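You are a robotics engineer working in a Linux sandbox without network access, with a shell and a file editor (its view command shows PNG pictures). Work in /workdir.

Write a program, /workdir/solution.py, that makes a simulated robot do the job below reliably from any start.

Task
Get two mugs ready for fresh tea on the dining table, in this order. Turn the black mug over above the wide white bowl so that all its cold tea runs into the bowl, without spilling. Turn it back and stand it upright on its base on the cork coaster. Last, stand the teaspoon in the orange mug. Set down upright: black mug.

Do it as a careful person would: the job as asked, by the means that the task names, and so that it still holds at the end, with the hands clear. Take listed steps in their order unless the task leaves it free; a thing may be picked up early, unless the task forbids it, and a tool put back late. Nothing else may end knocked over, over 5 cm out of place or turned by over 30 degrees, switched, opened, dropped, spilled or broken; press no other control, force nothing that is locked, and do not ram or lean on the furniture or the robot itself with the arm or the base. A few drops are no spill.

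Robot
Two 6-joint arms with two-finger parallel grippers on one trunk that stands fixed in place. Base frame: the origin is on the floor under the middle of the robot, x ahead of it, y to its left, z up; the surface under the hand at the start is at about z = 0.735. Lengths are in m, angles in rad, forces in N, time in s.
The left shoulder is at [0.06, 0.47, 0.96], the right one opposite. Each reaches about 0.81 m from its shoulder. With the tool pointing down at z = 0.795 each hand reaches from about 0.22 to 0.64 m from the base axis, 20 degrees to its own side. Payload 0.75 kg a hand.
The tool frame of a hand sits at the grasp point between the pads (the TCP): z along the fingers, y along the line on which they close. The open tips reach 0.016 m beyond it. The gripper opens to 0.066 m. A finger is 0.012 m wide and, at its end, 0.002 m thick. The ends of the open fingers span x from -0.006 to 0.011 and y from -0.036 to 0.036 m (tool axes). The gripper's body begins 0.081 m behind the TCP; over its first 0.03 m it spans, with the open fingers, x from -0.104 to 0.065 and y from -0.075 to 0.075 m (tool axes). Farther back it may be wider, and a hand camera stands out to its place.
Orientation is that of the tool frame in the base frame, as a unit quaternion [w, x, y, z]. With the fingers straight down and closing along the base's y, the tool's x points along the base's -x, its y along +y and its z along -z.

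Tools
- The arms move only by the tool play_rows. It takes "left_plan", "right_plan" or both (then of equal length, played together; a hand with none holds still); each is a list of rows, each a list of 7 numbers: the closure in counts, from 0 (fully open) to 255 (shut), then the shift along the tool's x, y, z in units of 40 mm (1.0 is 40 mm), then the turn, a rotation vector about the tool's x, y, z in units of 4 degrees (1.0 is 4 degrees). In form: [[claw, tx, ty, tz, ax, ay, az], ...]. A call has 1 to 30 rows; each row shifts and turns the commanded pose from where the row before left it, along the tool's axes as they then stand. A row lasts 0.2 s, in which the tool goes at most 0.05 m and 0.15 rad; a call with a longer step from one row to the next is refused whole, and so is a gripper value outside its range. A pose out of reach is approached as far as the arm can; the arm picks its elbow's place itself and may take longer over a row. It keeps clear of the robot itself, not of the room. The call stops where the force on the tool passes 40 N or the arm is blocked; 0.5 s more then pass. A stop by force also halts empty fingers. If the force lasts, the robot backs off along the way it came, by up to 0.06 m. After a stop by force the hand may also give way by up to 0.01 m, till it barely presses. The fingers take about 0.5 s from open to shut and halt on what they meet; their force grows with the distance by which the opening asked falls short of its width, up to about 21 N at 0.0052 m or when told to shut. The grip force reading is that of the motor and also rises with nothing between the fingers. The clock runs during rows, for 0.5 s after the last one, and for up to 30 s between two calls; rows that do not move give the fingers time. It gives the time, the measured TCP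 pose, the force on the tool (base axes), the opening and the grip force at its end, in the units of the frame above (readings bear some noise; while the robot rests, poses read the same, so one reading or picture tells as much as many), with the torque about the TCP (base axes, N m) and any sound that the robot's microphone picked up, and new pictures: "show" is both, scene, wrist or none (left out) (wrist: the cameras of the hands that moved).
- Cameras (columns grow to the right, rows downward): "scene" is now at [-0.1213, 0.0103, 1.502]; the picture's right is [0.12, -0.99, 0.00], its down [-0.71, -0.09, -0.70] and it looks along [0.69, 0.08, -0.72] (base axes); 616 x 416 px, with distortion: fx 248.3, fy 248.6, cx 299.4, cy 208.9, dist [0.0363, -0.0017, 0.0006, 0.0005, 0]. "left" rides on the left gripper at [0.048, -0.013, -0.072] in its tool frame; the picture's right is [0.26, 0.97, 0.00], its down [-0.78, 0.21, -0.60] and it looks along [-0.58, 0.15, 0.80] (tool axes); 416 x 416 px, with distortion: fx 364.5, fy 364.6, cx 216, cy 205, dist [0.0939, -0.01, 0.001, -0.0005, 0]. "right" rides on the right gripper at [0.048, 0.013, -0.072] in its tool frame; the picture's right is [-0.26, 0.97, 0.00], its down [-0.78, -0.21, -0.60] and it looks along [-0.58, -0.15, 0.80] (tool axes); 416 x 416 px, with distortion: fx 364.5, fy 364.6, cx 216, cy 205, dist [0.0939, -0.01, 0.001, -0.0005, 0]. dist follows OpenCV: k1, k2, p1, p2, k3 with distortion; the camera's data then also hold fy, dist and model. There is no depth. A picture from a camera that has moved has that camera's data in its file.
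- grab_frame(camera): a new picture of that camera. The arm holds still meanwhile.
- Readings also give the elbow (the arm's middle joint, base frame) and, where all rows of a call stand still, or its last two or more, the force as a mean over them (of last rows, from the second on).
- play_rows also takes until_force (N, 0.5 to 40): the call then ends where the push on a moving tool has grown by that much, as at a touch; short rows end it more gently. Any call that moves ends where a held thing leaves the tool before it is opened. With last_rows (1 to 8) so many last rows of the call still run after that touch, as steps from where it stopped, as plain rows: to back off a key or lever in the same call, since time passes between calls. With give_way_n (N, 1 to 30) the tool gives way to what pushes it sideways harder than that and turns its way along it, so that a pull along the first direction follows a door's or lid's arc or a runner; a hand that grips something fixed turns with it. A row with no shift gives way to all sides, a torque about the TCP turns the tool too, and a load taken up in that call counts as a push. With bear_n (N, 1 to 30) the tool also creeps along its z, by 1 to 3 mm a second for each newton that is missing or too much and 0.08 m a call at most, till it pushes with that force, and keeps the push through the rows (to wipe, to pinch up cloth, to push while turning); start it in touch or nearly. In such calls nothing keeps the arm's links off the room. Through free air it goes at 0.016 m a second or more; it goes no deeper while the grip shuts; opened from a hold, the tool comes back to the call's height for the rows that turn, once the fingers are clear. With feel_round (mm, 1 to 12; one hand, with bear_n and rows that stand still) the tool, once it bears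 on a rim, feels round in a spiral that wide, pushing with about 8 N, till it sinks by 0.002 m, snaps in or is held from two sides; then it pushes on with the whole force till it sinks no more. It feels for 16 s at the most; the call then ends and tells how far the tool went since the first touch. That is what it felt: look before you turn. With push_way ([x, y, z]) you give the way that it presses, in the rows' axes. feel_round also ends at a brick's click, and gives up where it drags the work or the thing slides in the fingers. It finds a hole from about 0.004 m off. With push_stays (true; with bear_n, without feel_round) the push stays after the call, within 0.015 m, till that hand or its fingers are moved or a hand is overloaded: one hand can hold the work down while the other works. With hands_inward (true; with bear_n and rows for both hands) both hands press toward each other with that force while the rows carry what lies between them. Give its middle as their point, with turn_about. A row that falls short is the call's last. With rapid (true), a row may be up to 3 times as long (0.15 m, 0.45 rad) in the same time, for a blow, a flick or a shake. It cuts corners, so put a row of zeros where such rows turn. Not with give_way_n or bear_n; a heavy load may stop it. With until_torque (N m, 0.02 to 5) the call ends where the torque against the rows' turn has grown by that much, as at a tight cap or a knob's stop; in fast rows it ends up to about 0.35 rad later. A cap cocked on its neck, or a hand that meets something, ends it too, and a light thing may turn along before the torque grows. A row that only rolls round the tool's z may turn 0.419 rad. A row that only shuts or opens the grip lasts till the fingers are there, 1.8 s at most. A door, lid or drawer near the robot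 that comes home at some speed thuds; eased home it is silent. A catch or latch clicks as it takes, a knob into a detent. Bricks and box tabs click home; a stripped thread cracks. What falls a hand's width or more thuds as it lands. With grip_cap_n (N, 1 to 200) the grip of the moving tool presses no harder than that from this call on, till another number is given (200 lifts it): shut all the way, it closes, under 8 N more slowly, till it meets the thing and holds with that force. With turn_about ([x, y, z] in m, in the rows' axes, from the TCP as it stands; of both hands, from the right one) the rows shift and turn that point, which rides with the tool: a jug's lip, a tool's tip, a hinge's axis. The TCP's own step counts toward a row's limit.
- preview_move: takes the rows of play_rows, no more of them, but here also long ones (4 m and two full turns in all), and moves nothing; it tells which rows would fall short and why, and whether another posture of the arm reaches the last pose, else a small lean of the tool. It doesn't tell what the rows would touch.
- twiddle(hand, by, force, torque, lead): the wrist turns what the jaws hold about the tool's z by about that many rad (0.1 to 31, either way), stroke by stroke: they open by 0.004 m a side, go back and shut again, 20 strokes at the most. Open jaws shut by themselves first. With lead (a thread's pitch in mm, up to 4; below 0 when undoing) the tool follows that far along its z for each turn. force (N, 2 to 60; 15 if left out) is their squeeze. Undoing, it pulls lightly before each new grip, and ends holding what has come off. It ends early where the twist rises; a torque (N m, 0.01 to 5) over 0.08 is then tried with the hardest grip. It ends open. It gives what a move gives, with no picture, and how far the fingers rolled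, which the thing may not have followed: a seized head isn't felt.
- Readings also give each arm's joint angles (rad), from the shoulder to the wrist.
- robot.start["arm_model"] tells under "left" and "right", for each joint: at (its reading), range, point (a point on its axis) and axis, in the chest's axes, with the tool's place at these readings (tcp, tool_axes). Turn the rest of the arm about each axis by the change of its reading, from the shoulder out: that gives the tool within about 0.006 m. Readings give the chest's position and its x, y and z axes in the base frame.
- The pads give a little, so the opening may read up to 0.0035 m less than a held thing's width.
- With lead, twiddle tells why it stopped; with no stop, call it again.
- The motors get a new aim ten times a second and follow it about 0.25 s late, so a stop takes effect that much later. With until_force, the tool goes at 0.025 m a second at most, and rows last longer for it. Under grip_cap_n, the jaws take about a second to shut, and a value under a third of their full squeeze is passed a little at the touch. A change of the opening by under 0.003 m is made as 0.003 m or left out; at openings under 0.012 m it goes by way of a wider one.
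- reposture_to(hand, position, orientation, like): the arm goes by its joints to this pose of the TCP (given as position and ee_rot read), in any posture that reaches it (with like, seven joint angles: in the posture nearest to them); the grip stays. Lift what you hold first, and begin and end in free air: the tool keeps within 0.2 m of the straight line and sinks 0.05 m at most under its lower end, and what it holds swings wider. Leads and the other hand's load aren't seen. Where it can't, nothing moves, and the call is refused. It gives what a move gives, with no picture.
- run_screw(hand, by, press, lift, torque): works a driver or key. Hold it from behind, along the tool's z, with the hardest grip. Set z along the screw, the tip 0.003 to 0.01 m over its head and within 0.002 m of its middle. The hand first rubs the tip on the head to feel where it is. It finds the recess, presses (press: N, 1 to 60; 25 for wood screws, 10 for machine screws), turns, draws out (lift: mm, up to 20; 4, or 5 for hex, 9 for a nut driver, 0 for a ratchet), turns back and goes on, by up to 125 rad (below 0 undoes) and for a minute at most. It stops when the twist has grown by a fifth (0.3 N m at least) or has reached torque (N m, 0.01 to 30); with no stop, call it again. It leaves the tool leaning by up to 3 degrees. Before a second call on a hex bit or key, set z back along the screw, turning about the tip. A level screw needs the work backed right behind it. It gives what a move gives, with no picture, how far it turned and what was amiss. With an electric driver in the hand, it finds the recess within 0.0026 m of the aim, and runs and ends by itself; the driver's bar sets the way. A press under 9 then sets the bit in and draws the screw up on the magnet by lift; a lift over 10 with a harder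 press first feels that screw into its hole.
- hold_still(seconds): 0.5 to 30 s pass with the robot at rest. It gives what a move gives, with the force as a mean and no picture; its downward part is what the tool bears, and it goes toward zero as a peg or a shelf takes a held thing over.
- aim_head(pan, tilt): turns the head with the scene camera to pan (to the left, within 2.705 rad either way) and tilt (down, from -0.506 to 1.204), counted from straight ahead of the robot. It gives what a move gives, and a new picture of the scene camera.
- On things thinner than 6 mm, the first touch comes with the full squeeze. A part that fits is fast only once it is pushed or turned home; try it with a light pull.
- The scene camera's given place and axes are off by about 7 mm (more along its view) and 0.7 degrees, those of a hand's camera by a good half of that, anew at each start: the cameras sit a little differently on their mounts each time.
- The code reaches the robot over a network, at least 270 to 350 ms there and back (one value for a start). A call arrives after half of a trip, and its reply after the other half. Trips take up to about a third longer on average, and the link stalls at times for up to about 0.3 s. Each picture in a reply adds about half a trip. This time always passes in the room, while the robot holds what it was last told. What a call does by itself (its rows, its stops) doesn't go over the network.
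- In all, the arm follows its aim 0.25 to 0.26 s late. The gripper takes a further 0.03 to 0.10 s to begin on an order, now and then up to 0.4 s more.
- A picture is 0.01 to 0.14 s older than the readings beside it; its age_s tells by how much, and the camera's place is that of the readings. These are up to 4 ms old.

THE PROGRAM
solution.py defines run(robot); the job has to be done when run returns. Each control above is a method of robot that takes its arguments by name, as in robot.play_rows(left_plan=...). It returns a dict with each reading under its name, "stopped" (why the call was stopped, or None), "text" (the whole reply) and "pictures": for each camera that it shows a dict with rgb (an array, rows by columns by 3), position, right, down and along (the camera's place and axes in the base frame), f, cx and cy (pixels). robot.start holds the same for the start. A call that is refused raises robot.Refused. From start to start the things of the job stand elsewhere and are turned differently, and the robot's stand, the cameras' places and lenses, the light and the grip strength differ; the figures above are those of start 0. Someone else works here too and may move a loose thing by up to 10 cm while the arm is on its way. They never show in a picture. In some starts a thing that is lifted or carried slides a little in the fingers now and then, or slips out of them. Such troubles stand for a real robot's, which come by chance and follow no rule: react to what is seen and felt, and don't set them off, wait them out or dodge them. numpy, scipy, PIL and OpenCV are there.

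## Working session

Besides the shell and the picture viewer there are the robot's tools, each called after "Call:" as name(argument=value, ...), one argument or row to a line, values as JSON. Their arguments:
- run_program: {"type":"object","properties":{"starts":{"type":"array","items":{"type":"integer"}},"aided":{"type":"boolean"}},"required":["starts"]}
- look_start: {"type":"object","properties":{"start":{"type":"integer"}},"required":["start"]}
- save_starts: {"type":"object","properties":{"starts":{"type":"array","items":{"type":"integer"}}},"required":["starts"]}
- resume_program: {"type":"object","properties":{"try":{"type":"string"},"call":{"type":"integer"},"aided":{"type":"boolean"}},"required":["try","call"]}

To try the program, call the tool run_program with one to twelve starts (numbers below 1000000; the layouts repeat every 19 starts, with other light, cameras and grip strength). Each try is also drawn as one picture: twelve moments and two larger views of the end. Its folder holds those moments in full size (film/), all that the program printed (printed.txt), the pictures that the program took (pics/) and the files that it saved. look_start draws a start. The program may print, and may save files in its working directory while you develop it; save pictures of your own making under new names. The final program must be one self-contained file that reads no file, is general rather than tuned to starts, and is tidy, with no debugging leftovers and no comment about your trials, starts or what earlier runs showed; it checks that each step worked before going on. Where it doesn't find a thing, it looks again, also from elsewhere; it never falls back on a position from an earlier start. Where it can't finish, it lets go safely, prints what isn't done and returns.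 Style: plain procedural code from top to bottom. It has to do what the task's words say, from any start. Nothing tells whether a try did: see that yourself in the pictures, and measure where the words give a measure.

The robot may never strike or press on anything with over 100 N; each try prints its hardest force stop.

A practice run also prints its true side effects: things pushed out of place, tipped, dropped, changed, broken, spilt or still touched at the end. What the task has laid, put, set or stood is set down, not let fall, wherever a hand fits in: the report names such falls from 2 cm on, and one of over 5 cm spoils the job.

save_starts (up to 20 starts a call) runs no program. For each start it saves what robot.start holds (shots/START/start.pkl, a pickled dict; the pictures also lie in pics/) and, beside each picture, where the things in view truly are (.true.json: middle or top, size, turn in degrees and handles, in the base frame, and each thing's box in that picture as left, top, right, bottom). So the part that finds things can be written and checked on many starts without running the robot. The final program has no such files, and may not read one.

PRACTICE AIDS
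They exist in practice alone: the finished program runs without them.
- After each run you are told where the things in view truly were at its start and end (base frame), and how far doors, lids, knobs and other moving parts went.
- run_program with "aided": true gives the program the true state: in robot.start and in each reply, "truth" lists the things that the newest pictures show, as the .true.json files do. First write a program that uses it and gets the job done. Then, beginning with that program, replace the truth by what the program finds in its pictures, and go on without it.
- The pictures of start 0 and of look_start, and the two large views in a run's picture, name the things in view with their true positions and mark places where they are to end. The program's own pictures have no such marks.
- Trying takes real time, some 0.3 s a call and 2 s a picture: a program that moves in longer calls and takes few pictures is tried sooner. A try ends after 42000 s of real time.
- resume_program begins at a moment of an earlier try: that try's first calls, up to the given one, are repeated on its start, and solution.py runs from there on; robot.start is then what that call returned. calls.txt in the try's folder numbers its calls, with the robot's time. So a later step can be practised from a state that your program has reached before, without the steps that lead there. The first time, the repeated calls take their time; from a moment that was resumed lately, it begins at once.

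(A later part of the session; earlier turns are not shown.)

```bash
cd /workdir; cat src/c.py
```

```text
# ---------------------------------------------------------------- moving

def play(hand, poses):
    """Command a hand through poses, given as its readings would give them."""
    arm = S[hand]
    p, R = arm["aim"]
    rows, aims = [], []
    for p2, R2 in poses:
        turn = to_vector(R.T @ R2)
        count = int(max(np.linalg.norm(p2 - p) / 0.045, np.linalg.norm(turn) / 0.14)) + 1
        for i in range(count):
            shift = (R @ to_matrix(turn * i / count)).T @ (p2 - p) / count
            rows.append([arm["claw"]] + np.r_[shift / 0.04, turn / count / rad(4)].tolist())
            aims.append((p + (p2 - p) * (i + 1) / count, R @ to_matrix(turn * (i + 1) / count)))
        p, R = p2, R2
    for i in range(0, len(rows), 30):
        call("play_rows", **{hand + "_plan": rows[i:i + 30]})
        if S["reply"]["stopped"]:
            arm.update(aim=read_pose(hand), sag=np.zeros(6), lean=np.zeros(6))
            raise RuntimeError(f"the {hand} arm was stopped ({S['reply']['stopped']})")
        arm["aim"] = aims[i:i + 30][-1]


def set_claw(hand, claw):
    S[hand]["claw"] = claw
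    play(hand, [S[hand]["aim"]] * 3)


def follow(hand, path, learn=True):
    """Take the joints along a path, commanding ahead of it by their sag and play. The sag is learnt at the end."""
    arm = S[hand]
    before, poses = joints(hand), []
    for q in path:
        arm["lean"] = np.clip(arm["lean"] + (q - before) / 0.005, -1, 1)
        poses.append(forward(hand, np.clip(q - arm["offset"] + arm["sag"] + PLAY * arm["lean"], LOWEST + 0.02, HIGHEST - 0.02)))
        before = q
    play(hand, poses)
    if learn:
        arm["sag"] = np.clip(arm["sag"] + np.clip(path[-1] - joints(hand), -0.03, 0.03), -0.09, 0.09)


def relax(hand):
    """Stop pushing, and stay in place."""
    S[hand]["lean"] = np.zeros(6)
    follow(hand, [joints(hand)], learn=False)


def joint_path(hand, poses):
    """The joint angles for a list of poses, without jumps from the present ones."""
    path = [joints(hand)]
    for p, R in poses:
        path.append(path[-1] + wrap(joints_for(hand, p, R) - path[-1]))
    return path[1:]


def between(start, end, speed):
    """Poses on the straight way from one pose to another, speed (m) or a tenth of a radian apart."""
    (p, R), (p2, R2) = start, end
    turn = to_vector(R.T @ R2)
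    count = int(max(np.linalg.norm(p2 - p) / speed, np.linalg.norm(turn) / 0.1)) + 1
    return [(p + (p2 - p) * t, R @ to_matrix(turn * t)) for t in np.arange(1, count + 1) / count]


def bearing(hand, at):
    return np.arctan2(at[1] - SHOULDER[hand][1], at[0] - SHOULDER[hand][0])


def wrist_from_shoulder(hand, p, R):
    return p - R[:, 2] * HAND - S[hand]["shift"] - SHOULDER[hand]


def reach_of(hand, p, R):
    return np.linalg.norm(wrist_from_shoulder(hand, p, R))


def within_reach(hand, p, R, limit=EASY_REACH):
    """The position p, drawn level toward the shoulder until the wrist is within the limit."""
    wrist = wrist_from_shoulder(hand, p, R)
    level = np.hypot(wrist[0], wrist[1])
    excess = max(0, level - np.sqrt(max(limit ** 2 - wrist[2] ** 2, 0.01)))
    return p - np.r_[wrist[:2], 0] / level * excess


def above(hand, p, R, height):
    """The position at a height above p, drawn in where the arm would have to stretch farther than for p."""
    return within_reach(hand, p + UP * height, R, max(EASY_REACH, reach_of(hand, p, R)))


def go_straight(hand, p, R, speed=0.025, within=0.01):
    """Move in a straight line, and make up for what the soft joints fall short."""
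    path = joint_path(hand, between(pose(hand), (p, R), speed))
    follow(hand, path)
    for _ in range(3):
        if np.linalg.norm(pose(hand)[0] - p) < within:
            break
        follow(hand, path[-1:])


def swing(hand, p, R):
    """Go to a pose by turning all joints evenly; for long ways high above the table."""
    start, end = joints(hand), joints_for(hand, p, R)
    count = int(abs(end - start).max() / 0.12) + 1
    follow(hand, [start + (end - start) * t for t in np.arange(1, count + 1) / count])


def rise(hand, height):
    p, R = pose(hand)
    if p[2] < height - 0.015:
        go_straight(hand, above(hand, p, R, height - p[2]), R, 0.02, 0.02)


def lower_to_touch(hand, p, R, beyond):
    """Go down in short steps toward a pose, and at most beyond it, until the hand is held up and its push grows."""
    free = 8.0
    for z in np.arange(pose(hand)[0][2] - 0.0025, p[2] - beyond, -0.0025):
        before = pose(hand)[0][2]
        follow(hand, joint_path(hand, [(np.r_[p[:2], z], R)]), learn=False)
        push = S["reply"][hand + "_ft_force"][2]
        if before - pose(hand)[0][2] > 0.0015:
            free = min(push, 9.0)
        elif push > free + 3.5:
            relax(hand)
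            return
    raise RuntimeError(f"the {hand} hand did not touch down")


def loaded(hand):
    return len(S[hand]["load"]) > 0


def grips(hand):
    """Whether the shut fingers bear on something."""
    return 0.002 < opening(hand) < 0.02 and S["reply"][hand + "_grasp_force"] > 8


def check_grip(hand):
    if not grips(hand):
        raise RuntimeError(f"the {hand} hand has no grip")


def release(hand, way):
    """Open the fingers half way, and move off."""
    S[hand]["load"] = NOTHING
    set_claw(hand, 130)
    p, R = pose(hand)
    go_straight(hand, p + way, R, 0.012, 0.03)


def park(hand):
    """Take a hand up and out of the scene camera's view. The mug stays upright, and an empty hand opens."""
    rise(hand, 1.0)
    if hand == "left" and loaded(hand):
        follow(hand, list(np.linspace(joints(hand), np.r_[0, joints(hand)[1:]], 20)[1:]))
    else:
        S[hand]["claw"] = 255 if loaded(hand) else 0
        swing(hand, SHOULDER[hand] + [0.21, 0.0, 0.19], tool_axes(0, np.pi / 2))


def watch(hand, at):
    """Point the empty hand's camera at a place, from that hand's own side."""
    azimuth = bearing(hand, at)
    R = tool_axes(azimuth, rad(72))
    out = np.clip(np.linalg.norm((at - SHOULDER[hand])[:2]) - 0.38, 0.2, 0.42)
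    rise(hand, 1.0)
    swing(hand, SHOULDER[hand] + out * heading(azimuth) + UP * 0.055, R)


# ---------------------------------------------------------------- rating poses

def clearance(balls, ignore=None):
    """How far each sphere is from the mugs and the bowl on the table, and from the robot's own platform."""
    x, y, z, r = np.moveaxis(balls, -1, 0)
    gap = np.maximum(x - 0.18, z - 0.84)
    for name in tall_things():
        if name != ignore:
            at, (radius, height) = S["things"][name]["at"], SIZE[name]
            aside = np.hypot(x - at[0], y - at[1]) - radius - (0.04 if "mug" in name else 0)
            over = z - at[2] - height
            gap = np.minimum(gap, np.where((aside > 0) & (over > 0), np.hypot(aside, over), np.maximum(aside, over)))
    return gap - r


def crowding(hand, p, R, ignore=None, width=0.035):
    """A cost for the hand coming near anything. The clutter's height isn't known, so it is taken to widen upward."""
    balls = placed(hand_balls(width), p, R)
    cells = (balls[:, :2] - CLUTTER_AREA[::2]).T / 0.01
    clutter = ndimage.map_coordinates(S["clutter"], cells, order=1, mode="nearest") - balls[:, 3] - 0.3 * (balls[:, 2] - TABLE)
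    gap = min(clearance(balls, ignore).min(), (balls[8:, 2] - balls[8:, 3]).min() - TABLE)
    return (max(0, 0.025 - gap) / 0.008) ** 2 + (max(0, 0.04 - clutter.min()) / 0.035) ** 2


def strain(hand, p, R, limit=EASY_REACH):
    """A cost for an arm stretched beyond the limit, a straight wrist and joints near their ends."""
    q = joints_for(hand, p, R) - S[hand]["offset"]
    room = np.minimum(q - LOWEST, HIGHEST - q).min()
    return ((max(0, reach_of(hand, p, R) - limit) / 0.012) ** 2 + (max(0, rad(25) - q[4]) / rad(4)) ** 2
            + (max(0, rad(12) - room) / rad(2)) ** 2)
```

```bash
cd /workdir; cat src/d.py
```

```text
# ---------------------------------------------------------------- looking

def search(name):
    """Find a thing: with the scene camera, again with the hands out of the way, then from elsewhere."""
    thing = find(name, [scene_view()])
    if not thing:
        for hand in HANDS:
            park(hand)
        for pan in (0.3, -0.3, 0.0):
            call("aim_head", pan=pan, tilt=0.87)
            thing = find(name, [scene_view()]) or thing
    for hand in (WANTED[name][1], OTHER[WANTED[name][1]]):
        if not thing and not loaded(hand):
            for x, y in ((0.3, 0.3), (0.3, 0.08), (0.45, 0.05), (0.45, 0.22)):
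                swing(hand, np.array([x, -SENSE[hand] * y, 1.06]), tool_axes(0, rad(105)))
                thing = find(name, [wrist_view(hand)])
                if thing:
                    break
            park(hand)
    if not thing:
        raise RuntimeError(f"the {name} was not found")
    return thing


def place_of(name):
    return (S["things"].get(name) or search(name))["at"]


def still_there(name, views, shift, turn=np.pi):
    """Look at a thing again, note its place, and tell whether that is the same as before."""
    before = S["things"][name]
    now = find(name, views, near=True) or find(name, views)
    if not now:
        del S["things"][name]
        raise RuntimeError(f"the {name} is out of sight")
    return np.linalg.norm(now["at"] - before["at"]) <= shift and abs(wrap(now.get("angle", 0) - before.get("angle", 0))) <= turn


def survey():
    for hand in HANDS:
        wrist_view(hand)
        park(hand)
    call("aim_head", pan=0.0, tilt=0.87)
    for name in ("bowl", "black mug", "orange mug", "coaster", "teaspoon"):
        search(name)
    map_clutter(scene_view())


# ---------------------------------------------------------------- holding the black mug

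PINCH_PITCH = rad(65)
PINCH_DEPTH = 0.027


def pinch_pose(at, azimuth, side):
    """The left hand's pose with the rim of the mug at `at` between its fingers; side 1 is the mug's left."""
    R = tool_axes(azimuth, PINCH_PITCH, np.pi)
    tip = at + side * 0.036 * heading(azimuth + np.pi / 2) + 0.008 * heading(azimuth) + UP * (SIZE["black mug"][1] - PINCH_DEPTH)
    return tip - R @ FINGERTIP, R


def pinch_azimuths(at, side):
    """The wrist has the roll to turn the mug over only if the hand points off the arm's plane, away from the pinch."""
    return bearing("left", at) - side * rad(np.arange(15, 165, 5))


def choose_pinch(mug):
    options = []
    for side in (1, -1):
        for azimuth in pinch_azimuths(mug["at"], side):
            p, R = pinch_pose(mug["at"], azimuth, side)
            handle = abs(wrap(mug["angle"] - azimuth - side * np.pi / 2))
            cost = strain("left", p, R, EASY_REACH - 0.01) + crowding("left", p, R, "black mug") + (2.5 if side < 0 else 0)
            cost += (max(0, rad(70) - handle) / rad(10)) ** 2 + (max(0, handle - rad(115)) / rad(35)) ** 2
            cost += (abs(wrap(azimuth - bearing("left", mug["at"]))) / rad(100)) ** 2
            options.append((cost, azimuth, side))
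    return min(options)[1:]


def note_hold(base, up, handle):
    """Remember how the mug sits in the left hand, from the place of its base and the ways of its axis and handle."""
    p, R = pose("left")
    base, up, handle = R.T @ (base - p), R.T @ up, R.T @ handle
    S["hold"].update(base=base, up=up, handle=handle)
    S["left"]["load"] = np.array([np.r_[base + up * 0.026, 0.047], np.r_[base + up * 0.066, 0.047],
                                  np.r_[base + up * 0.05 + handle * 0.052, 0.03]])


def measure_hold(views):
    """See how the mug has swung and slid in the fingers."""
    hold, (p, R) = S["hold"], pose("left")
    turn, base = match_held_mug(views, p + R @ FINGERTIP / 2, p + R @ hold["base"], R @ hold["up"])
    note_hold(base, turn @ R @ hold["up"], turn @ R @ hold["handle"])


def pick_up_mug():
    search("black mug")
    for _ in range(5):
        mug = S["things"]["black mug"]
        azimuth, side = choose_pinch(mug)
        p, R = pinch_pose(mug["at"], azimuth, side)
        rise("left", 0.95)
        swing("left", above("left", p, R, 0.15), R)
        if still_there("black mug", both_views("left"), 0.012, rad(12)):
            mug = S["things"]["black mug"]
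            p, R = pinch_pose(mug["at"], azimuth, side)
            go_straight("left", p + UP * 0.05, R, within=0.004)
            if still_there("black mug", both_views("left"), 0.008):
                break
    else:
        raise RuntimeError("the black mug does not stay in one place")
    at = S["things"]["black mug"]["at"]
    p, R = pinch_pose(at, azimuth, side)
    S["left"]["claw"] = 130
    go_straight("left", p + UP * 0.04, R, within=0.003)
    go_straight("left", p, R, 0.008, 0.005)
    set_claw("left", 255)
    check_grip("left")
    S["hold"] = dict(side=side, taken_from=at)
    note_hold(at, UP, heading(mug["angle"]))
    del S["things"]["black mug"]
    S["left"]["sag"][1] -= rad(1)
    p, R = pose("left")
    go_straight("left", p + UP * 0.04, R, 0.01, 0.008)
    check_grip("left")


def carry(p, R):
    """Bring the upright mug to a pose, its base well above the bowl's rim on the way."""
    height = TABLE + 0.2
    limit = max(EASY_REACH, reach_of("left", p, R))
    rise("left", height)
    check_grip("left")
    poses = between(pose("left"), (np.r_[p[:2], max(p[2], height)], R), 0.025)
    follow("left", joint_path("left", [(within_reach("left", p2, R2, limit), R2) for p2, R2 in poses]))
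    check_grip("left")
    go_straight("left", p, R, 0.02, 0.006)
    check_grip("left")


# ---------------------------------------------------------------- emptying the black mug

def pour_poses(bowl, azimuth, early, reach):
    """Poses that turn the mug over with its lip above the bowl, the mug's tilt in each, and their cost.

    The hand rolls by half a turn while it swings from pointing down to pointing up. The more of that
    swing comes early, the farther the lip gets. While the tea runs, the arm may stretch to reach.
    """
    hold, (radius, height) = S["hold"], SIZE["black mug"]
    balls = np.r_[hand_balls(0.006), S["left"]["load"]]
    heights = np.arange(0.82, 1.12, 0.004)
    axes, places, tilts, limits = [], [], [], []
    for t in np.linspace(0, 1, 49):
        pitch = np.interp(t, [0, 0.3, 0.65, 1], [PINCH_PITCH, PINCH_PITCH * (0.8 - 0.4 * early), 0, rad(-48)])
        R = tool_axes(azimuth, pitch, np.pi + hold["side"] * np.pi * t)
        up = R @ hold["up"]
        tilt = np.arccos(np.clip(up[2], -1, 1))
        limit = np.interp(tilt, rad([20, 50, 85, 115]), [EASY_REACH, reach, reach, EASY_REACH])
        lip = R @ hold["base"] + up * height + up * (radius * up[2] + 0.008) / max(np.sin(tilt), 0.6)
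        p = within_reach("left", np.r_[bowl[:2] - lip[:2], 0.92], R, limit)
        trial = placed(balls, np.r_[p[:2], 0], R) + heights[:, None, None] * np.r_[UP, 0]
        gaps = np.minimum(clearance(trial), trial[..., 2] - trial[..., 3] - TABLE - 0.015).min(1)
        places.append(np.r_[bowl[:2] - lip[:2], heights[np.argmax(gaps > 0.026)]])
        axes.append(R)
        tilts.append(tilt)
        limits.append(limit)
    places = np.array(places)
    places[:, 2] = ndimage.gaussian_filter1d(ndimage.maximum_filter1d(places[:, 2], 3), 1.5, mode="nearest")

    # The shoulder must keep off its stop, and it must not have to lift the stretched arm.
    poses, miss, shoulder = [], 0, np.inf
    for place, R, tilt, limit in list(zip(places, axes, tilts, limits))[::-1]:
        p = within_reach("left", place, R, limit)
        stretched = reach_of("left", p, R) > EASY_REACH + 0.002
        while joints_for("left", p, R)[1] > min(HIGHEST[1] - rad(8), shoulder - rad(0.2) if stretched else np.inf):
            p = within_reach("left", p + UP * 0.001, R, limit)
        shoulder = joints_for("left", p, R)[1]
        if rad(55) < tilt < rad(125):
            miss = max(miss, np.linalg.norm((p - place)[:2]))
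        poses.insert(0, (p, R))
    cost = (max(0, miss - 0.02) / 0.012) ** 2 + (reach - EASY_REACH) / 0.006 + early
    return poses, np.array(tilts), cost + max(strain("left", p, R, reach) for p, R in poses)


def choose_pour(bowl):
    options = [pour_poses(bowl, bearing("left", bowl) - S["hold"]["side"] * rad(off), early, EASY_REACH + more)
               for off in (20, 25, 30, 40) for early in (0, 1) for more in (0, 0.015, 0.03)]
    return min(options, key=lambda option: option[2])[:2]


def turn_back():
    """Turn the left hand upright again, a little above the poses by which it was turned over."""
    if S.get("turned_by"):
        R = pose("left")[1]
        reached = np.argmin([np.linalg.norm(to_vector(R.T @ R2)) for _, R2 in S["turned_by"]])
        back = [(within_reach("left", p + UP * 0.02, R2), R2) for p, R2 in S["turned_by"][reached::-1]]
        for i in range(0, len(back), 17):
            follow("left", joint_path("left", back[i:i + 17]))
        S["turned_by"] = None


def empty_mug():
    if not loaded("left"):
        pick_up_mug()
    watch("right", place_of("bowl"))
    for _ in range(4):
        poses, tilts = choose_pour(S["things"]["bowl"]["at"])
        carry(*poses[0])
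        if still_there("bowl", both_views("right"), 0.012):
            break
    else:
        raise RuntimeError("the bowl does not stay in one place")
    S["turned_by"] = poses
    marks = [0] + [int(np.argmax(tilts > rad(angle))) for angle in (22, 45, 80, 112, 140)] + [len(poses) - 1]
    for start, end in zip(marks, marks[1:]):
        stretch = poses[start + 1:end + 1]
        if rad(60) < tilts[end] < rad(125):
            stretch = [step for pair in zip(poses[start:], stretch) for step in between(*pair, 0.005)] + stretch[-1:] * 3
        follow("left", joint_path("left", stretch))
        check_grip("left")
        if tilts[end] < rad(60) and not still_there("bowl", both_views("right"), 0.025):
            raise RuntimeError("the bowl has been moved")
    call("hold_still", seconds=1.5)
    turn_back()
    check_grip("left")
    if not shows_tea(both_views("right"), S["things"]["bowl"]["at"]):
        raise RuntimeError("no tea shows in the bowl")


# ---------------------------------------------------------------- standing the black mug on the coaster

def stand_pose(at, azimuth, share):
    """The left hand's pose that stands the mug at `at`, making up for that share of its tilt in the fingers."""
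    R = tool_axes(azimuth, PINCH_PITCH, np.pi)
    R = to_matrix(share * np.cross(R @ S["hold"]["up"], UP)) @ R
    tilt = np.arccos(min((R @ S["hold"]["up"])[2], 1))
    return at + UP * 0.036 * np.sin(tilt) - R @ S["hold"]["base"], R


def choose_stand(at):
    options = []
    for i, azimuth in enumerate(pinch_azimuths(at, S["hold"]["side"])[:18]):
        for share in (1, 0.75, 0.5, 0.25, 0):
            p, R = stand_pose(at, azimuth, share)
            gap = clearance(placed(S["left"]["load"], p, R)).min()
            tilt = np.arccos(min((R @ S["hold"]["up"])[2], 1))
            cost = strain("left", p, R, 0.555) + crowding("left", p, R) + (max(0, 0.02 - gap) / 0.008) ** 2
            options.append((cost + (tilt / rad(7)) ** 2 + 0.02 * i, azimuth, share))
    return min(options)[1:]


def set_mug_down(at, azimuth, share):
    p, R = stand_pose(at, azimuth, share)
    go_straight("left", p + UP * 0.018, R, 0.015, 0.003)
    check_grip("left")
    lower_to_touch("left", p, R, 0.025)
    S["things"]["black mug"] = dict(at=at)
    release("left", UP * 0.06)


def put_mug_on_coaster():
    watch("right", place_of("coaster"))
    for _ in range(4):
        top = S["things"]["coaster"]["at"] + UP * SIZE["coaster"][1]
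        p, R = stand_pose(top, *choose_stand(top))
        carry(above("left", p, R, 0.11), R)
        views = both_views("right")
        measure_hold(views)
        if still_there("coaster", views, 0.012):
            azimuth, share = choose_stand(top)
            p, R = stand_pose(top, azimuth, share)
            go_straight("left", above("left", p, R, 0.11), R)
            go_straight("left", p + UP * 0.045, R, 0.015, 0.005)
            check_grip("left")
            views = both_views("right")
            measure_hold(views)
            if still_there("coaster", views, 0.012):
                return set_mug_down(S["things"]["coaster"]["at"] + UP * SIZE["coaster"][1], azimuth, share)
    raise RuntimeError("the coaster does not stay in one place")


def stand_mug():
    for tolerance in (0.011, 0.015, 0.022):
        if not loaded("left"):
            pick_up_mug()
        put_mug_on_coaster()
        park("left")
        views = both_views("right")
        still_there("black mug", views, tolerance)
        find("coaster", views)
        if np.linalg.norm((S["things"]["black mug"]["at"] - S["things"]["coaster"]["at"])[:2]) < tolerance:
            return
    raise RuntimeError("the black mug is not on the middle of the coaster")
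```

```bash
cd /workdir; cat src/e.py; cat src/dev.py; cat ed.py; cat d2.py
```

```text
# ---------------------------------------------------------------- standing the teaspoon in the orange mug

def spoon_grip_pose(spoon, lean, roll):
    """The right hand's pose with its fingertips on the table beside the handle's end, leaning away from the spoon's bowl."""
    R = tool_axes(spoon["angle"], np.pi / 2 - lean, roll)
    tip = spoon["at"] - heading(spoon["angle"]) * (SPOON_HALF - 0.016) + UP * 0.006 * np.sin(lean)
    return tip - R @ FINGERTIP, R


def spoon_in_hand(spoon, p, R):
    """The tip of the spoon's bowl and the spoon's direction, in the frame of the hand that takes it."""
    way = heading(spoon["angle"])
    return dict(tip=R.T @ (spoon["at"] + way * SPOON_HALF + UP * 0.007 - p), way=R.T @ way, taken_at=(p, R))


def choose_insertion(held):
    """A cost, and the right hand's pose that holds the spoon a little aslant in the orange mug, down at its floor."""
    at = S["things"]["orange mug"]["at"]
    lean = np.arcsin(held["way"][2])
    options = []
    for azimuth in bearing("right", at) + rad(np.arange(-90, 31, 10)):
        for slant in rad([12, 20]):
            R = tool_axes(azimuth, lean + slant, 0 if held["way"][0] > 0 else np.pi)
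            p = at + UP * 0.01 - heading(azimuth) * 0.05 * np.tan(slant) - R @ held["tip"]
            cost = sum(strain("right", p + UP * z, R) + crowding("right", p + UP * z, R, "orange mug", 0.02) for z in (0, 0.12))
            options.append((cost + ((lean + slant - rad(40)) / rad(20)) ** 2, p, R))
    return min(options, key=lambda option: option[0])


def choose_spoon_grip(spoon):
    options = []
    for lean in rad([5, 15, 25]):
        for roll in (0, np.pi):
            p, R = spoon_grip_pose(spoon, lean, roll)
            cost = sum(strain("right", p + UP * z, R) + crowding("right", p + UP * z, R) for z in (0, 0.08))
            options.append((cost + choose_insertion(spoon_in_hand(spoon, p, R))[0], lean, roll))
    return min(options)[1:]


def pick_up_spoon():
    search("teaspoon")
    for _ in range(5):
        spoon = S["things"]["teaspoon"]
        lean, roll = choose_spoon_grip(spoon)
        p, R = spoon_grip_pose(spoon, lean, roll)
        rise("right", 1.0)
        swing("right", above("right", p, R, 0.28), R)
        wrist_view("right")
        go_straight("right", p + UP * 0.14, R)
        if still_there("teaspoon", both_views("right"), 0.012, rad(15)):
            p, R = spoon_grip_pose(S["things"]["teaspoon"], lean, roll)
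            go_straight("right", p + UP * 0.04, R, within=0.004)
            if still_there("teaspoon", both_views("right"), 0.008, rad(10)):
                break
    else:
        raise RuntimeError("the teaspoon does not stay in one place")
    spoon = S["things"]["teaspoon"]
    p, R = spoon_grip_pose(spoon, lean, roll)
    S["right"]["claw"] = 110
    go_straight("right", p + UP * 0.008, R, 0.01, 0.003)
    lower_to_touch("right", p, R, 0.02)
    set_claw("right", 255)
    check_grip("right")
    held = S["spoon"] = spoon_in_hand(spoon, *pose("right"))
    S["right"]["load"] = np.array([np.r_[held["tip"] - held["way"] * back, 0.015] for back in np.linspace(0.015, 0.115, 5)])
    go_straight("right", p + UP * 0.05, R, 0.01)
    check_grip("right")


def stand_spoon():
    park("right")
    watch("left", search("orange mug")["at"])
    before = wrist_view("left")
    if not loaded("right"):
        pick_up_spoon()
    for _ in range(4):
        rise("right", 1.03)
        check_grip("right")
        _, p, R = choose_insertion(S["spoon"])
        swing("right", within_reach("right", p + UP * 0.19 - R[:, 2] * [0.08, 0.08, 0], R), R)
        go_straight("right", p + UP * 0.125, R, within=0.004)
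        check_grip("right")
        if still_there("orange mug", both_views("left"), 0.006):
            break
    else:
        raise RuntimeError("the orange mug does not stay in one place")
    go_straight("right", p + UP * 0.05, R, 0.012, 0.004)
    go_straight("right", p, R, 0.008, 0.004)
    check_grip("right")
    release("right", -R[:, 2] * 0.07 + UP * 0.01)
    park("right")
    if not shows_spoon(before, wrist_view("left"), S["things"]["orange mug"]["at"]):
        raise RuntimeError("the teaspoon does not show in the orange mug")


# ---------------------------------------------------------------- the job

def recover():
    """After a trouble: keep what is still firmly held, open the other fingers, and take the hands up."""
    call("hold_still", seconds=1.5)
    for hand in HANDS:
        relax(hand)
        if not (loaded(hand) and grips(hand)):
            S[hand]["load"] = NOTHING
            set_claw(hand, min(S[hand]["claw"], 110))
    turn_back()
    for hand in HANDS:
        if loaded(hand):
            rise(hand, TABLE + 0.2)
        else:
            park(hand)


def put_everything_down():
    """Put what is still held back where it was taken from, and take the hands away."""
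    recover()
    if loaded("left"):
        at = S["hold"]["taken_from"]
        azimuth, share = choose_stand(at)
        p, R = stand_pose(at, azimuth, share)
        carry(above("left", p, R, 0.11), R)
        set_mug_down(at, azimuth, share)
        park("left")
    if loaded("right"):
        p, R = S["spoon"]["taken_at"]
        rise("right", 1.03)
        swing("right", above("right", p, R, 0.28), R)
        go_straight("right", p + UP * 0.02, R, 0.02, 0.004)
        lower_to_touch("right", p, R, 0.02)
        release("right", UP * 0.06)
        park("right")


def attempt(step):
    """Do a step, and after a trouble begin it again. Tell whether it got done."""
    for tries in range(8):
        try:
            if tries:
                recover()
            step()
            return True
        except (RuntimeError, S["robot"].Refused) as trouble:
            print("Trouble:", trouble)
    return False


def run(robot):
    begin(robot)
    steps = [(survey, "find the things"), (empty_mug, "empty the black mug into the bowl"),
             (stand_mug, "stand the black mug on the coaster"), (stand_spoon, "stand the teaspoon in the orange mug")]
    while steps and attempt(steps[0][0]):
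        steps.pop(0)
    if not attempt(put_everything_down):
        print("The hands could not be taken away.")
    print("Not done: " + "; ".join(words for _, words in steps) if steps else "The job is done.")


import pickle, sys, copy, traceback
_run = run
class _Spy:
    def __init__(s, robot):
        s._r = robot; s.start = robot.start; s.Refused = robot.Refused; s.log = [dict(name='start', kw={}, r=robot.start, where='')]
    def __getattr__(s, name):
        f = getattr(s._r, name)
        def call(**kw):
            fr = sys._getframe(2); names = []
            while fr and fr.f_code.co_name != 'run': names.append(f'{fr.f_code.co_name}'); fr = fr.f_back
            st = {k: copy.deepcopy(S[k]) for k in ("things", "hold", "origin", "spoon", "clutter") if k in S}
            for h in HANDS: st[h] = {k: copy.deepcopy(v) for k, v in S[h].items() if k not in ('camera', 'brightest', 'sightings')}
            r = f(**kw)
            s.log.append(dict(name=name, kw=kw, r=r, S=st, where='>'.join(names[::-1])))
            return r
        return call
def run(robot):
    spy = _Spy(robot)
    try: _run(spy)
    except Exception: traceback.print_exc(file=sys.stdout)
    finally:
        print('calls', len(spy.log), 't', S['reply'].get('t'))
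        pickle.dump(spy.log, open('log.pkl', 'wb'))
def sub(f,old,new):
    s=open(f'src/{f}.py').read(); assert s.count(old)==1,(f,s.count(old),old); open(f'src/{f}.py','w').write(s.replace(old,new))
exec(open('d1.py').read()+''.join(open(f'src/{c}.py').read() for c in 'cde'))
import copy,glob
from mont import mont
D=np.degrees
def load(d): return pickle.load(open(glob.glob(f'runs/{d}*')[0]+'/log.pkl','rb'))
def restore(L,i):
    """state as it was when reply i came in"""
    begin(Fake(L[0]['r'])); st=copy.deepcopy(L[min(i+1,len(L)-1)]['S'])
    for h in HANDS: S[h].update(st.pop(h))
    S.update(st); r={}
    for l in L[:i+1]: r={**r,**l['r']}
    S['reply']=r
def listing(L,a=1,b=None):
    for i,l in list(enumerate(L))[a:b]:
        restore(L,i); h='right' if 'right_plan' in l['kw'] else 'left'; p,R=pose(h); r=S['reply']
        print(i,f"{r['t']:.1f}",l['name'][:4],l['kw'].get('camera',len(l['kw'].get(h+'_plan',[]))),l['where'].replace('>follow>play','').replace('>picture_of',''),h[0],p*1e3,'w',r[h+'_grip_width'],'F',np.array(r[h+'_ft_force']),'sag',D(S[h]['sag']),r['stopped'] or '')
def pics(L,sel=None,cams=('scene','left','right'),cols=5):
    ims=[]
    for i,l in enumerate(L):
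        if sel is not None and i not in sel: continue
        for c in cams:
            p=l['r'].get('pictures',{}).get(c)
            if p:
                im=p['rgb'][...,::-1].copy()
                if c=='scene': im=cv2.resize(im[50:330,160:440],(416,416))
                cv2.putText(im,f"{i} {l['where'].split('>')[0]}",(3,15),0,.5,(0,255,0),1); ims.append(im)
    mont(ims,cols,'v/m.png')
def moves(L,tol=.003):
    last={}
    for i,l in enumerate(L):
        if not l['r'].get('truth'): continue
        for n,t in truth(l['r']).items():
            c=np.array(t['centre'])
            if n in last and n not in('coffee mug',) and np.linalg.norm(c-last[n][1])>tol: print('   moved',n,'between',last[n][0],i,(c-last[n][1])*1e3,'yaw',last[n][2],t['yaw'],l['where'])
            last[n]=(i,c,t['yaw'])
def inhand(L):
    T0=truth(L[0]['r'])
    for i,l in enumerate(L):
        if i==0 or not l['r'].get('truth') or 'hold' not in l['S'] or len(l['S']['left']['load'])==0: continue
        t=truth(l['r']).get('coffee mug')
        if not t: continue
        restore(L,i); p,R=pose('left'); off=np.r_[S['things']['bowl']['at'][:2]-true_at(T0,'bowl'),0]
        print('   ',i,l['where'].split('>')[0],'centre',R.T@(t['centre']+off-p)*1e3,'handle',R.T@(t['handles'][0]+off-p)*1e3,'tilt',t['tilt'],'model',D(np.arccos((R@S['hold']['up'])[2])).round(),'low',t['foot_top_z'][0])
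```

```bash
cd /workdir; cat src/b.py; cat d1.py; cat t39.py; cat t41.py; cat t48.py; ls runs | tr '\n' ' '
```

```text
# ---------------------------------------------------------------- finding the things

LIGHT, RED, YELLOW, SEEN = range(4)
STEP = 0.001
CLUTTER_AREA = (0.25, 0.95, -0.75, 0.75)

# How each round thing looks. A line holds a feature, a height above the table, the radii of a level
# ring about the thing's axis, a value of the feature that is wrong there, one that is right, and a weight.
LOOKS = {
    "black mug": [(LIGHT, 0.092, 0.036, 0.039, -0.3, -0.9, 2.0), (LIGHT, 0.092, 0.026, 0.033, -1.0, -0.45, 1.5),
                  (LIGHT, 0.092, 0.042, 0.047, -0.9, -0.4, 0.5), (RED, 0.092, 0.0, 0.033, 0.35, 0.18, 1.0),
                  (YELLOW, 0.092, 0.0, 0.033, 0.01, 0.05, 1.5), (LIGHT, 0.01, 0.0, 0.028, -0.4, -0.8, 2.0)],
    "orange mug": [(YELLOW, 0.105, 0.0, 0.037, 0.1, 0.23, 2.0), (RED, 0.105, 0.0, 0.037, 0.15, 0.3, 1.0),
                   (YELLOW, 0.105, 0.045, 0.054, 0.2, 0.05, 1.5), (LIGHT, 0.105, 0.04, 0.043, -0.3, -0.8, 1.0),
                   (YELLOW, 0.04, 0.0, 0.03, 0.04, 0.16, 1.0), (RED, 0.04, 0.0, 0.03, 0.25, 0.4, 1.0)],
    "bowl": [(RED, 0.076, 0.068, 0.085, 0.2, 0.05, 3.0), (LIGHT, 0.076, 0.068, 0.085, -0.9, -0.4, 1.0),
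             (RED, 0.076, 0.0, 0.068, 0.35, 0.2, 2.0), (RED, 0.076, 0.089, 0.1, 0.1, 0.25, 1.0)],
    "coaster": [(YELLOW, 0.006, 0.0, 0.046, 0.06, 0.18, 2.0), (RED, 0.006, 0.0, 0.046, 0.42, 0.3, 1.0),
                (LIGHT, 0.006, 0.0, 0.046, -0.9, -0.5, 1.0), (YELLOW, 0.006, 0.049, 0.06, 0.17, 0.05, 1.5)],
}

# For each thing: the score at which it counts as found, the hand that has to get to it, and that hand's range.
WANTED = {"black mug": (0.7, "left", 0.72), "orange mug": (0.68, "right", 0.78), "bowl": (0.8, "left", 0.82),
          "coaster": (0.8, "left", 0.72), "teaspoon": (0.34, "right", 0.65)}


def around(centre, reach):
    return centre[0] - reach, centre[0] + reach, centre[1] - reach, centre[1] + reach


def grown(area, margin):
    return area[0] - margin, area[1] + margin, area[2] - margin, area[3] + margin


def tall_things():
    return [name for name in ("black mug", "orange mug", "bowl") if name in S["things"]]


def covered(view, name, at, points):
    """Which points lie, in a view, within the outline of the named round thing standing at `at`."""
    radius, height = SIZE[name]
    rims = [at + (radius + 0.003) * heading(angle) + UP * z for angle in rad(np.arange(0, 360, 15)) for z in (0, height)]
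    outline = np.zeros(view["rgb"].shape[:2], np.float32)
    cv2.fillConvexPoly(outline, cv2.convexHull(np.clip(project(view, np.array(rims)), -2000, 2000).round().astype(np.int32)), 1)
    return sample(view, outline, points)


def features_at(views, points, in_the_way=()):
    """Light, red, yellow and whether it is seen, for a 2-D array of points, from the first view that shows each."""
    values = np.zeros(points.shape[:2] + (4,), np.float32)
    for view in views:
        shown = sample(view, view["features"], points)
        for name in in_the_way:
            shown *= 1 - covered(view, name, S["things"][name]["at"], points)[..., None]
        values += (1 - values[..., SEEN:]) * shown
    values[..., :SEEN] /= np.maximum(values[..., SEEN:], 1e-3)
    return values


def mean_under(shape, values, seen):
    """The mean of values under a shape, for each place of the shape. What is hidden counts a little, as one half."""
    shape = (shape / shape.sum()).astype(np.float32)
    weight = np.maximum(seen, 0.25)
    return cv2.filter2D(seen * values + (weight - seen) * 0.5, -1, shape) / cv2.filter2D(weight, -1, shape)


def best_place(name, scores, points, margin):
    """The point with the highest score, leaving out a margin and what is out of the hand's range."""
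    _, hand, limit = WANTED[name]
    scores, points = scores[margin:-margin, margin:-margin], points[margin:-margin, margin:-margin]
    scores = np.where(np.hypot(points[..., 0] - SHOULDER[hand][0], points[..., 1] - SHOULDER[hand][1]) < limit, scores, -1)
    best = np.unravel_index(scores.argmax(), scores.shape)
    return dict(at=points[best].copy(), score=scores[best])


def find_round(name, views, area, floor):
    """The place that looks most like the named round thing standing at the height floor, with a score from 0 to 1."""
    margin = round(max(line[3] for line in LOOKS[name]) / STEP)
    radii = np.hypot(*np.mgrid[-margin:margin + 1, -margin:margin + 1]) * STEP
    points = plane(grown(area, margin * STEP), floor, STEP)
    in_the_way = tall_things() if name == "coaster" else ()
    layers = {z: features_at(views, points + UP * z, in_the_way) for z in {line[1] for line in LOOKS[name]}}
    total = 0
    for feature, z, inner, outer, wrong, right, weight in LOOKS[name]:
        fits = np.clip((layers[z][..., feature] - wrong) / (right - wrong), 0.02, 1)
        total = total + weight * np.log(mean_under((radii >= inner) & (radii <= outer), fits, layers[z][..., SEEN]))
    return best_place(name, np.exp(total / sum(line[-1] for line in LOOKS[name])), points, margin)


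def find_handle(views, at):
    """The direction of the black mug's handle: where its loop would cover dark pixels beside the body."""
    loop = np.array([[0.047, 0.077], [0.057, 0.078], [0.067, 0.075], [0.073, 0.066], [0.073, 0.055], [0.07, 0.044], [0.063, 0.033], [0.051, 0.025]])
    angles = rad(np.arange(-180, 180, 4))
    ways = np.array([heading(a) for a in angles])
    points = at + ways[:, None] * loop[:, :1] + UP * loop[:, 1:]
    dark, total = 0.3, 1.0
    for view in views:
        values = features_at([view], points)
        counts = values[..., SEEN] * (1 - covered(view, "black mug", at, points))
        dark = dark + (counts * np.clip((-0.25 - values[..., LIGHT]) / 0.5, 0, 1) * (values[..., RED] < 0.4)).sum(1)
        total = total + counts.sum(1)
    return angles[ndimage.gaussian_filter1d(dark / total, 1, mode="wrap").argmax()]


def spoon_shapes(angle, step):
    """The teaspoon's outline with its bowl toward angle, and the bands to its left and right."""
    count = round(0.08 / step)
    x, y = np.mgrid[-count:count + 1, -count:count + 1] * step
    along, across = x * np.cos(angle) + y * np.sin(angle), y * np.cos(angle) - x * np.sin(angle)
    handle = np.maximum(abs(across) - np.interp(along, [-0.06, 0.027], [0.0073, 0.0033]), abs(along + 0.02) - 0.049)
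    distance = np.minimum(handle, (np.hypot((along - 0.048) / 0.021, across / 0.0145) - 1) * 0.016)
    inside = np.clip(0.5 - distance / step, 0, 1) * np.where(along < 0.027, 1, 0.6)
    band = np.clip(0.5 + (0.004 - abs(distance - 0.005)) / step, 0, 1)
    return [(shape / shape.sum()).astype(np.float32) for shape in (inside, band * (across >= 0), band * (across <= 0))]


def match_spoon(views, area, step, angles):
    """The best place and direction for the teaspoon: steel grey within its outline, and bare cloth on both sides."""
    margin, height = round(0.08 / step), 0.006
    table = plane(grown(area, margin * step), TABLE, step)
    points = table + UP * height
    steel, foreign, total = 0.002, 0.006, 0.01
    for view in views:
        light, red, yellow, seen = features_at([view], points).transpose(2, 0, 1)
        for name in tall_things():
            seen = seen * (1 - covered(view, name, S["things"][name]["at"], points))
        rays = points - view["position"]
        weight = cv2.erode(seen, np.ones((2 * round(0.006 / step) + 1,) * 2)) * view["f"] / 250 / np.linalg.norm(rays, axis=-1)
        white = whiteness(points - rays * height / rays[..., 2:])
        shade = cv2.medianBlur(np.clip(128 + 100 * light, 0, 255).astype(np.uint8), 2 * round(0.025 / step) + 1) / np.float32(100) - 1.28
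        grey = np.clip(1.3 - (abs(red) + abs(yellow)) / 0.3, 0, 1) * (1 - white + white * np.clip(abs(light - shade) / 0.2 - 0.25, 0, 1))
        not_cloth = np.max([grey, (-light - 0.9) / 0.4, (yellow - 0.08) / 0.1, white * (red - 0.22) / 0.2], 0)
        steel, foreign, total = steel + weight * grey, foreign + weight * np.minimum(not_cloth, 1), total + weight
    steel, foreign = (steel / total).astype(np.float32), (foreign / total).astype(np.float32)
    places = []
    for angle in angles:
        inside, left, right = spoon_shapes(angle, step)
        left, right = cv2.filter2D(foreign, -1, left), cv2.filter2D(foreign, -1, right)
        scores = cv2.filter2D(steel, -1, inside) - 0.8 * np.maximum(left, right) - 0.2 * np.minimum(left, right)
        places.append(dict(best_place("teaspoon", scores, table, margin), angle=angle))
    return max(places, key=lambda place: place["score"])


def find_spoon(views, area):
    rough = match_spoon(views, area, 0.002, rad(np.arange(0, 360, 5)))
    return match_spoon(views, around(rough["at"], 0.012), STEP, rough["angle"] + rad(np.arange(-5, 5.1)))


def find(name, views, near=False):
    """Look for a thing in the views, near its last place or anywhere. Remember and return it, or None."""
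    last = S["things"].get(name, dict(at=UP * TABLE))["at"]
    area = around(last, 0.13) if near else WORK_AREA
    thing = find_spoon(views, area) if name == "teaspoon" else find_round(name, views, area, last[2])
    expected = np.linalg.norm(thing["at"] - last) < 0.025
    if thing["score"] < WANTED[name][0] * (0.86 if expected else 1):
        return None
    if name == "black mug":
        thing["angle"] = find_handle(views, thing["at"])
    S["things"][name] = thing
    return thing


def map_clutter(view):
    """For each centimetre of the table, the distance to the nearest large dark thing that isn't part of the job."""
    values = features_at([view], plane(CLUTTER_AREA, TABLE, 0.01), tall_things())
    dark = (values[..., LIGHT] < -0.35) & (values[..., SEEN] > 0.5)
    large = ndimage.binary_opening(ndimage.binary_closing(dark), np.hypot(*np.mgrid[-4:5, -4:5]) < 4.6)
    S["clutter"] = ndimage.distance_transform_edt(~large) * 0.01 if large.any() else np.ones(large.shape)


def mug_outlines(eye, bases, ups):
    """Points on the outline that the black mug shows to an eye, and outward normals, for each of many poses."""
    radius, height = SIZE["black mug"]
    side = np.cross(ups, eye - bases)
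    side /= np.linalg.norm(side, axis=1, keepdims=True)
    axes = np.stack([side, np.cross(side, ups), ups], 1)
    arc = [(np.cos(angle), np.sin(angle)) for angle in rad(np.arange(10, 171, 10))]
    wall = [(s, z) for s in (-1, 1) for z in np.linspace(0.01, height - 0.005, 10)]
    points = ([[0.036 * c, 0.036 * s, 0.002] for c, s in arc] + [[radius * c, -radius * s, height] for c, s in arc]
              + [[radius * s, 0, z] for s, z in wall])
    normals = [[c, 0.7 * s, -0.7 * s] for c, s in arc] + [[c, -0.7 * s, 0.7 * s] for c, s in arc] + [[s, 0, 0] for s, _ in wall]
    return bases[:, None] + np.array(points) @ axes, np.array(normals) @ axes


def match_held_mug(views, pivot, base, up):
    """The turn about the pivot, and the new place of its base, that fit the held mug to its dark outline."""
    images = [cv2.GaussianBlur(np.log(view["rgb"][..., 0].astype(np.float32) + 25), (0, 0), 0.6) for view in views]
    spread = np.array([0.2, 0.2, 1e-6, 0.004, 0.004, 0.004])
    noise, best = np.random.default_rng(0), np.zeros(6)
    for scale, gap in ((1, 0.006), (0.5, 0.004), (0.25, 0.004), (0.1, 0.004)):
        trials = best + np.r_[np.zeros((1, 6)), noise.normal(size=(3000, 6))] * spread * scale
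        turns = to_matrix(trials[:, :3])
        bases = pivot + turns @ (base - pivot) + trials[:, 3:]
        score = -0.004 * ((trials / spread) ** 2).sum(1)
        for view, image in zip(views, images):
            points, normals = mug_outlines(view["position"], bases, turns @ up)
            outside, inside = points + gap * normals, points - gap * normals
            contrast = np.clip(sample(view, image, outside) - sample(view, image, inside), -0.2, 0.7)
            seen = sample(view, view["clear"], outside) * sample(view, view["clear"], inside)
            score += (seen * contrast + (1 - seen) * 0.3).mean(1)
        i = score.argmax()
        best = trials[i]
    return turns[i], bases[i]


def shows_tea(views, at):
    """Whether the bottom of the white bowl at `at` is brown."""
    values = features_at(views, plane(around(at, 0.025), TABLE + 0.02, 0.002))
    return ((values[..., YELLOW] > 0.11) * values[..., SEEN]).sum() > 0.25 * values[..., SEEN].sum()


def shows_spoon(before, after, at):
    """Whether a handle has come to lean on the rim of the orange mug at `at`, between two views from one place."""
    line = np.linspace([0.026, 0.085], [0.044, 0.125], 9)
    points = at + np.array([heading(angle) for angle in rad(np.arange(0, 360, 4))])[:, None] * line[:, :1] + UP * line[:, 1:]
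    old, new = features_at([before], points), features_at([after], points)
    change = np.minimum(abs(new - old)[..., :SEEN].sum(-1), 0.6) * old[..., SEEN] * new[..., SEEN]
    return change.mean(1).max() > 0.3


import pickle,sys,time,json
exec(open('src/a.py').read()+open('src/b.py').read())
np.set_printoptions(precision=1,suppress=True,linewidth=190)
class Fake:
    def __init__(s,st): s.start=st
def truth(r): return {t['name']:t for t in (r['truth']['things'] if isinstance(r['truth'],dict) else r['truth'])}
NM={'black mug':'coffee mug','orange mug':'autumn mug','bowl':'noodle bowl','coaster':'cork coaster','teaspoon':'teaspoon'}
def true_at(T,n):
    t=T[NM[n]]; y=rad(t['yaw']); return np.array(t['centre'][:2])-(.0195*heading(y)[:2] if 'mug' in n else 0)
def true_start(s):
    T={}
    for c in ['scene','left','right']:
        for t in json.load(open(f'/workdir/shots/{s}/pics/000_{c}.true.json'))['things']: T[t['name']]=t
    return T
exec(open('d2.py').read())
for s in range(19):
    begin(Fake(pickle.load(open(f'shots/{s}/start.pkl','rb')))); T=true_start(s); S['clutter']=np.ones((70,150))
    for n in NM: S['things'][n]=dict(at=np.r_[true_at(T,n),TABLE],angle=rad(T[NM[n]]['yaw']+(90 if n=='teaspoon' else 0)))
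    mug=S['things']['black mug']; az,side=choose_pinch(mug); p,R=pinch_pose(mug['at'],az,side); base=mug['at']
    _pose=pose; pose=lambda h:(p,R); S['hold']=dict(side=side); note_hold(base,UP,heading(mug['angle'])); pose=_pose; del S['things']['black mug']
    b=S['things']['bowl']['at']
    def lip(p,R):
        up=R@S['hold']['up']; d=-UP+up*up[2]; return p+R@S['hold']['base']+up*.092+.039*d/max(np.linalg.norm(d),1e-6)
    t0=time.time(); O=[(pour_poses(b,bearing('left',b)-side*rad(off),e,.54+m),off,e,m) for off in (20,25,30,40) for e in (0,1) for m in (0,.015,.03)]
    (P,tl,c),off,e,m=min(O,key=lambda o:o[0][2]); Q=np.array([joints_for('left',*x) for x in P]); t0=time.time()-t0
    k=[np.argmax(tl>rad(a)) for a in (45,55,65,75,90,110,130,160)]; balls=np.r_[hand_balls(0.006), S["left"]["load"]]
    print(s,'%.3f'%np.linalg.norm((b-SHOULDER['left'])[:2]),off,e,m,'c %.1f'%c,'off',np.array([np.linalg.norm((lip(*P[i])-b)[:2]) for i in k]).round(3)*1e3,'z',np.array([lip(*P[i])[2] for i in k]).round(3)*1e3,'gap %.3f t %.1f'%(min(clearance(placed(balls,*x)).min() for x in P),t0))
    if s==2: print(D(Q[::2,1]),D(Q[::2,2]),D(tl[::2]),sep='\n')
exec(open('d2.py').read())
L=load(sys.argv[1]); a,b=int(sys.argv[2]),int(sys.argv[3])
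T0=truth(L[0]['r']); off=None
for i,l in list(enumerate(L))[a:b]:
    if i==0: continue
    restore(L,i); h='right' if 'right_plan' in l['kw'] or (l['name']!='play_rows' and 'spoon' in l['where']) else 'left'; p,R=pose(h); r=S['reply']
    if off is None and 'bowl' in S['things']: off=np.r_[S['things']['bowl']['at'][:2]-true_at(T0,'bowl'),0]
    T=truth(l['r']) if l['r'].get('truth') else {}; t=T.get('teaspoon' if h=='right' else 'coffee mug')
    w=l['where'].replace('>follow>play','').replace('>picture_of','').replace('attempt>','').replace('both_views>','')
    w='>'.join(w.split('>')[-3:])
    print(i,f"{r['t']:.0f}",l['name'][:1],l['kw'].get('camera',len(l['kw'].get(h+'_plan',[]))),w,h[0],(p*1e3).round().astype(int),'r%.2f'%reach_of(h,p,R),'w%.1f/%.0f'%(r[h+'_grip_width']*1e3,r[h+'_grasp_force']),'F',np.array(r[h+'_ft_force']).round().astype(int),*(('T',((t['centre']+off)*1e3).round().astype(int),'y%.0f'%t['yaw'],'t',t.get('tilt')) if t and off is not None else ()),(r['stopped'] or '')[8:60])
exec(open('d2.py').read())
# collect for each layout: survey state (things, clutter view) and true obstacles
out={}
for d in sorted(glob.glob('runs/01[2-9]*'))+sorted(glob.glob('runs/02*')):
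    try: L=pickle.load(open(d+'/log.pkl','rb'))
    except Exception: continue
    s=int(d.split('start')[1])%19; T={}
    for l in L[::-1]:
        for t in l['r'].get('truth') or []: T[t['name']]=t
    if 'plastic tub' not in T: continue
    i=[i for i,l in enumerate(L) if l['name']=='aim_head'][0]; restore(L,i); v=scene_view(); S['things']={}
    for n in NM: find(n,[v])
    off=np.median([(S['things'][n]['at'][:2]-true_at(T,n)) for n in NM],0)
    out[s]=dict(view=v,things=copy.deepcopy(S['things']),origin=S['origin'],tub=np.array(T['plastic tub']['centre'][:2])+off,oyaw=rad(T['autumn mug']['yaw']),run=d)
    P=np.r_[out[s]['tub'],0]+np.array([[[0,0,.875],[-.03,0,.875],[.03,0,.875],[0,0,.76],[-.03,0.02,.76],[0,0,.8]]])
    f=features_at([v],P)[0]; print(s,d[5:],out[s]['tub'],'L',f[:,0].round(2),'R',f[:,1].round(2),'Y',f[:,2].round(2),f[:,3].round(1))
pickle.dump(out,open('layouts.pkl','wb'))
002_start0 003_start0 004_start0 005_start7 006_start1 006_start11 006_start12 006_start16 007_start0 008_start0 009_start0 009_start1 009_start2 009_start3 010_start3 011_start3 012_start10 012_start11 012_start12 012_start13 012_start2 012_start3 012_start4 012_start5 012_start6 012_start7 012_start8 012_start9 014_start11 014_start2 014_start5 014_start7 015_start0 015_start1 015_start3 015_start4 015_start5 015_start6 015_start8 015_start9 016_start10 016_start12 016_start13 016_start14 016_start15 016_start16 016_start17 016_start18 
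```

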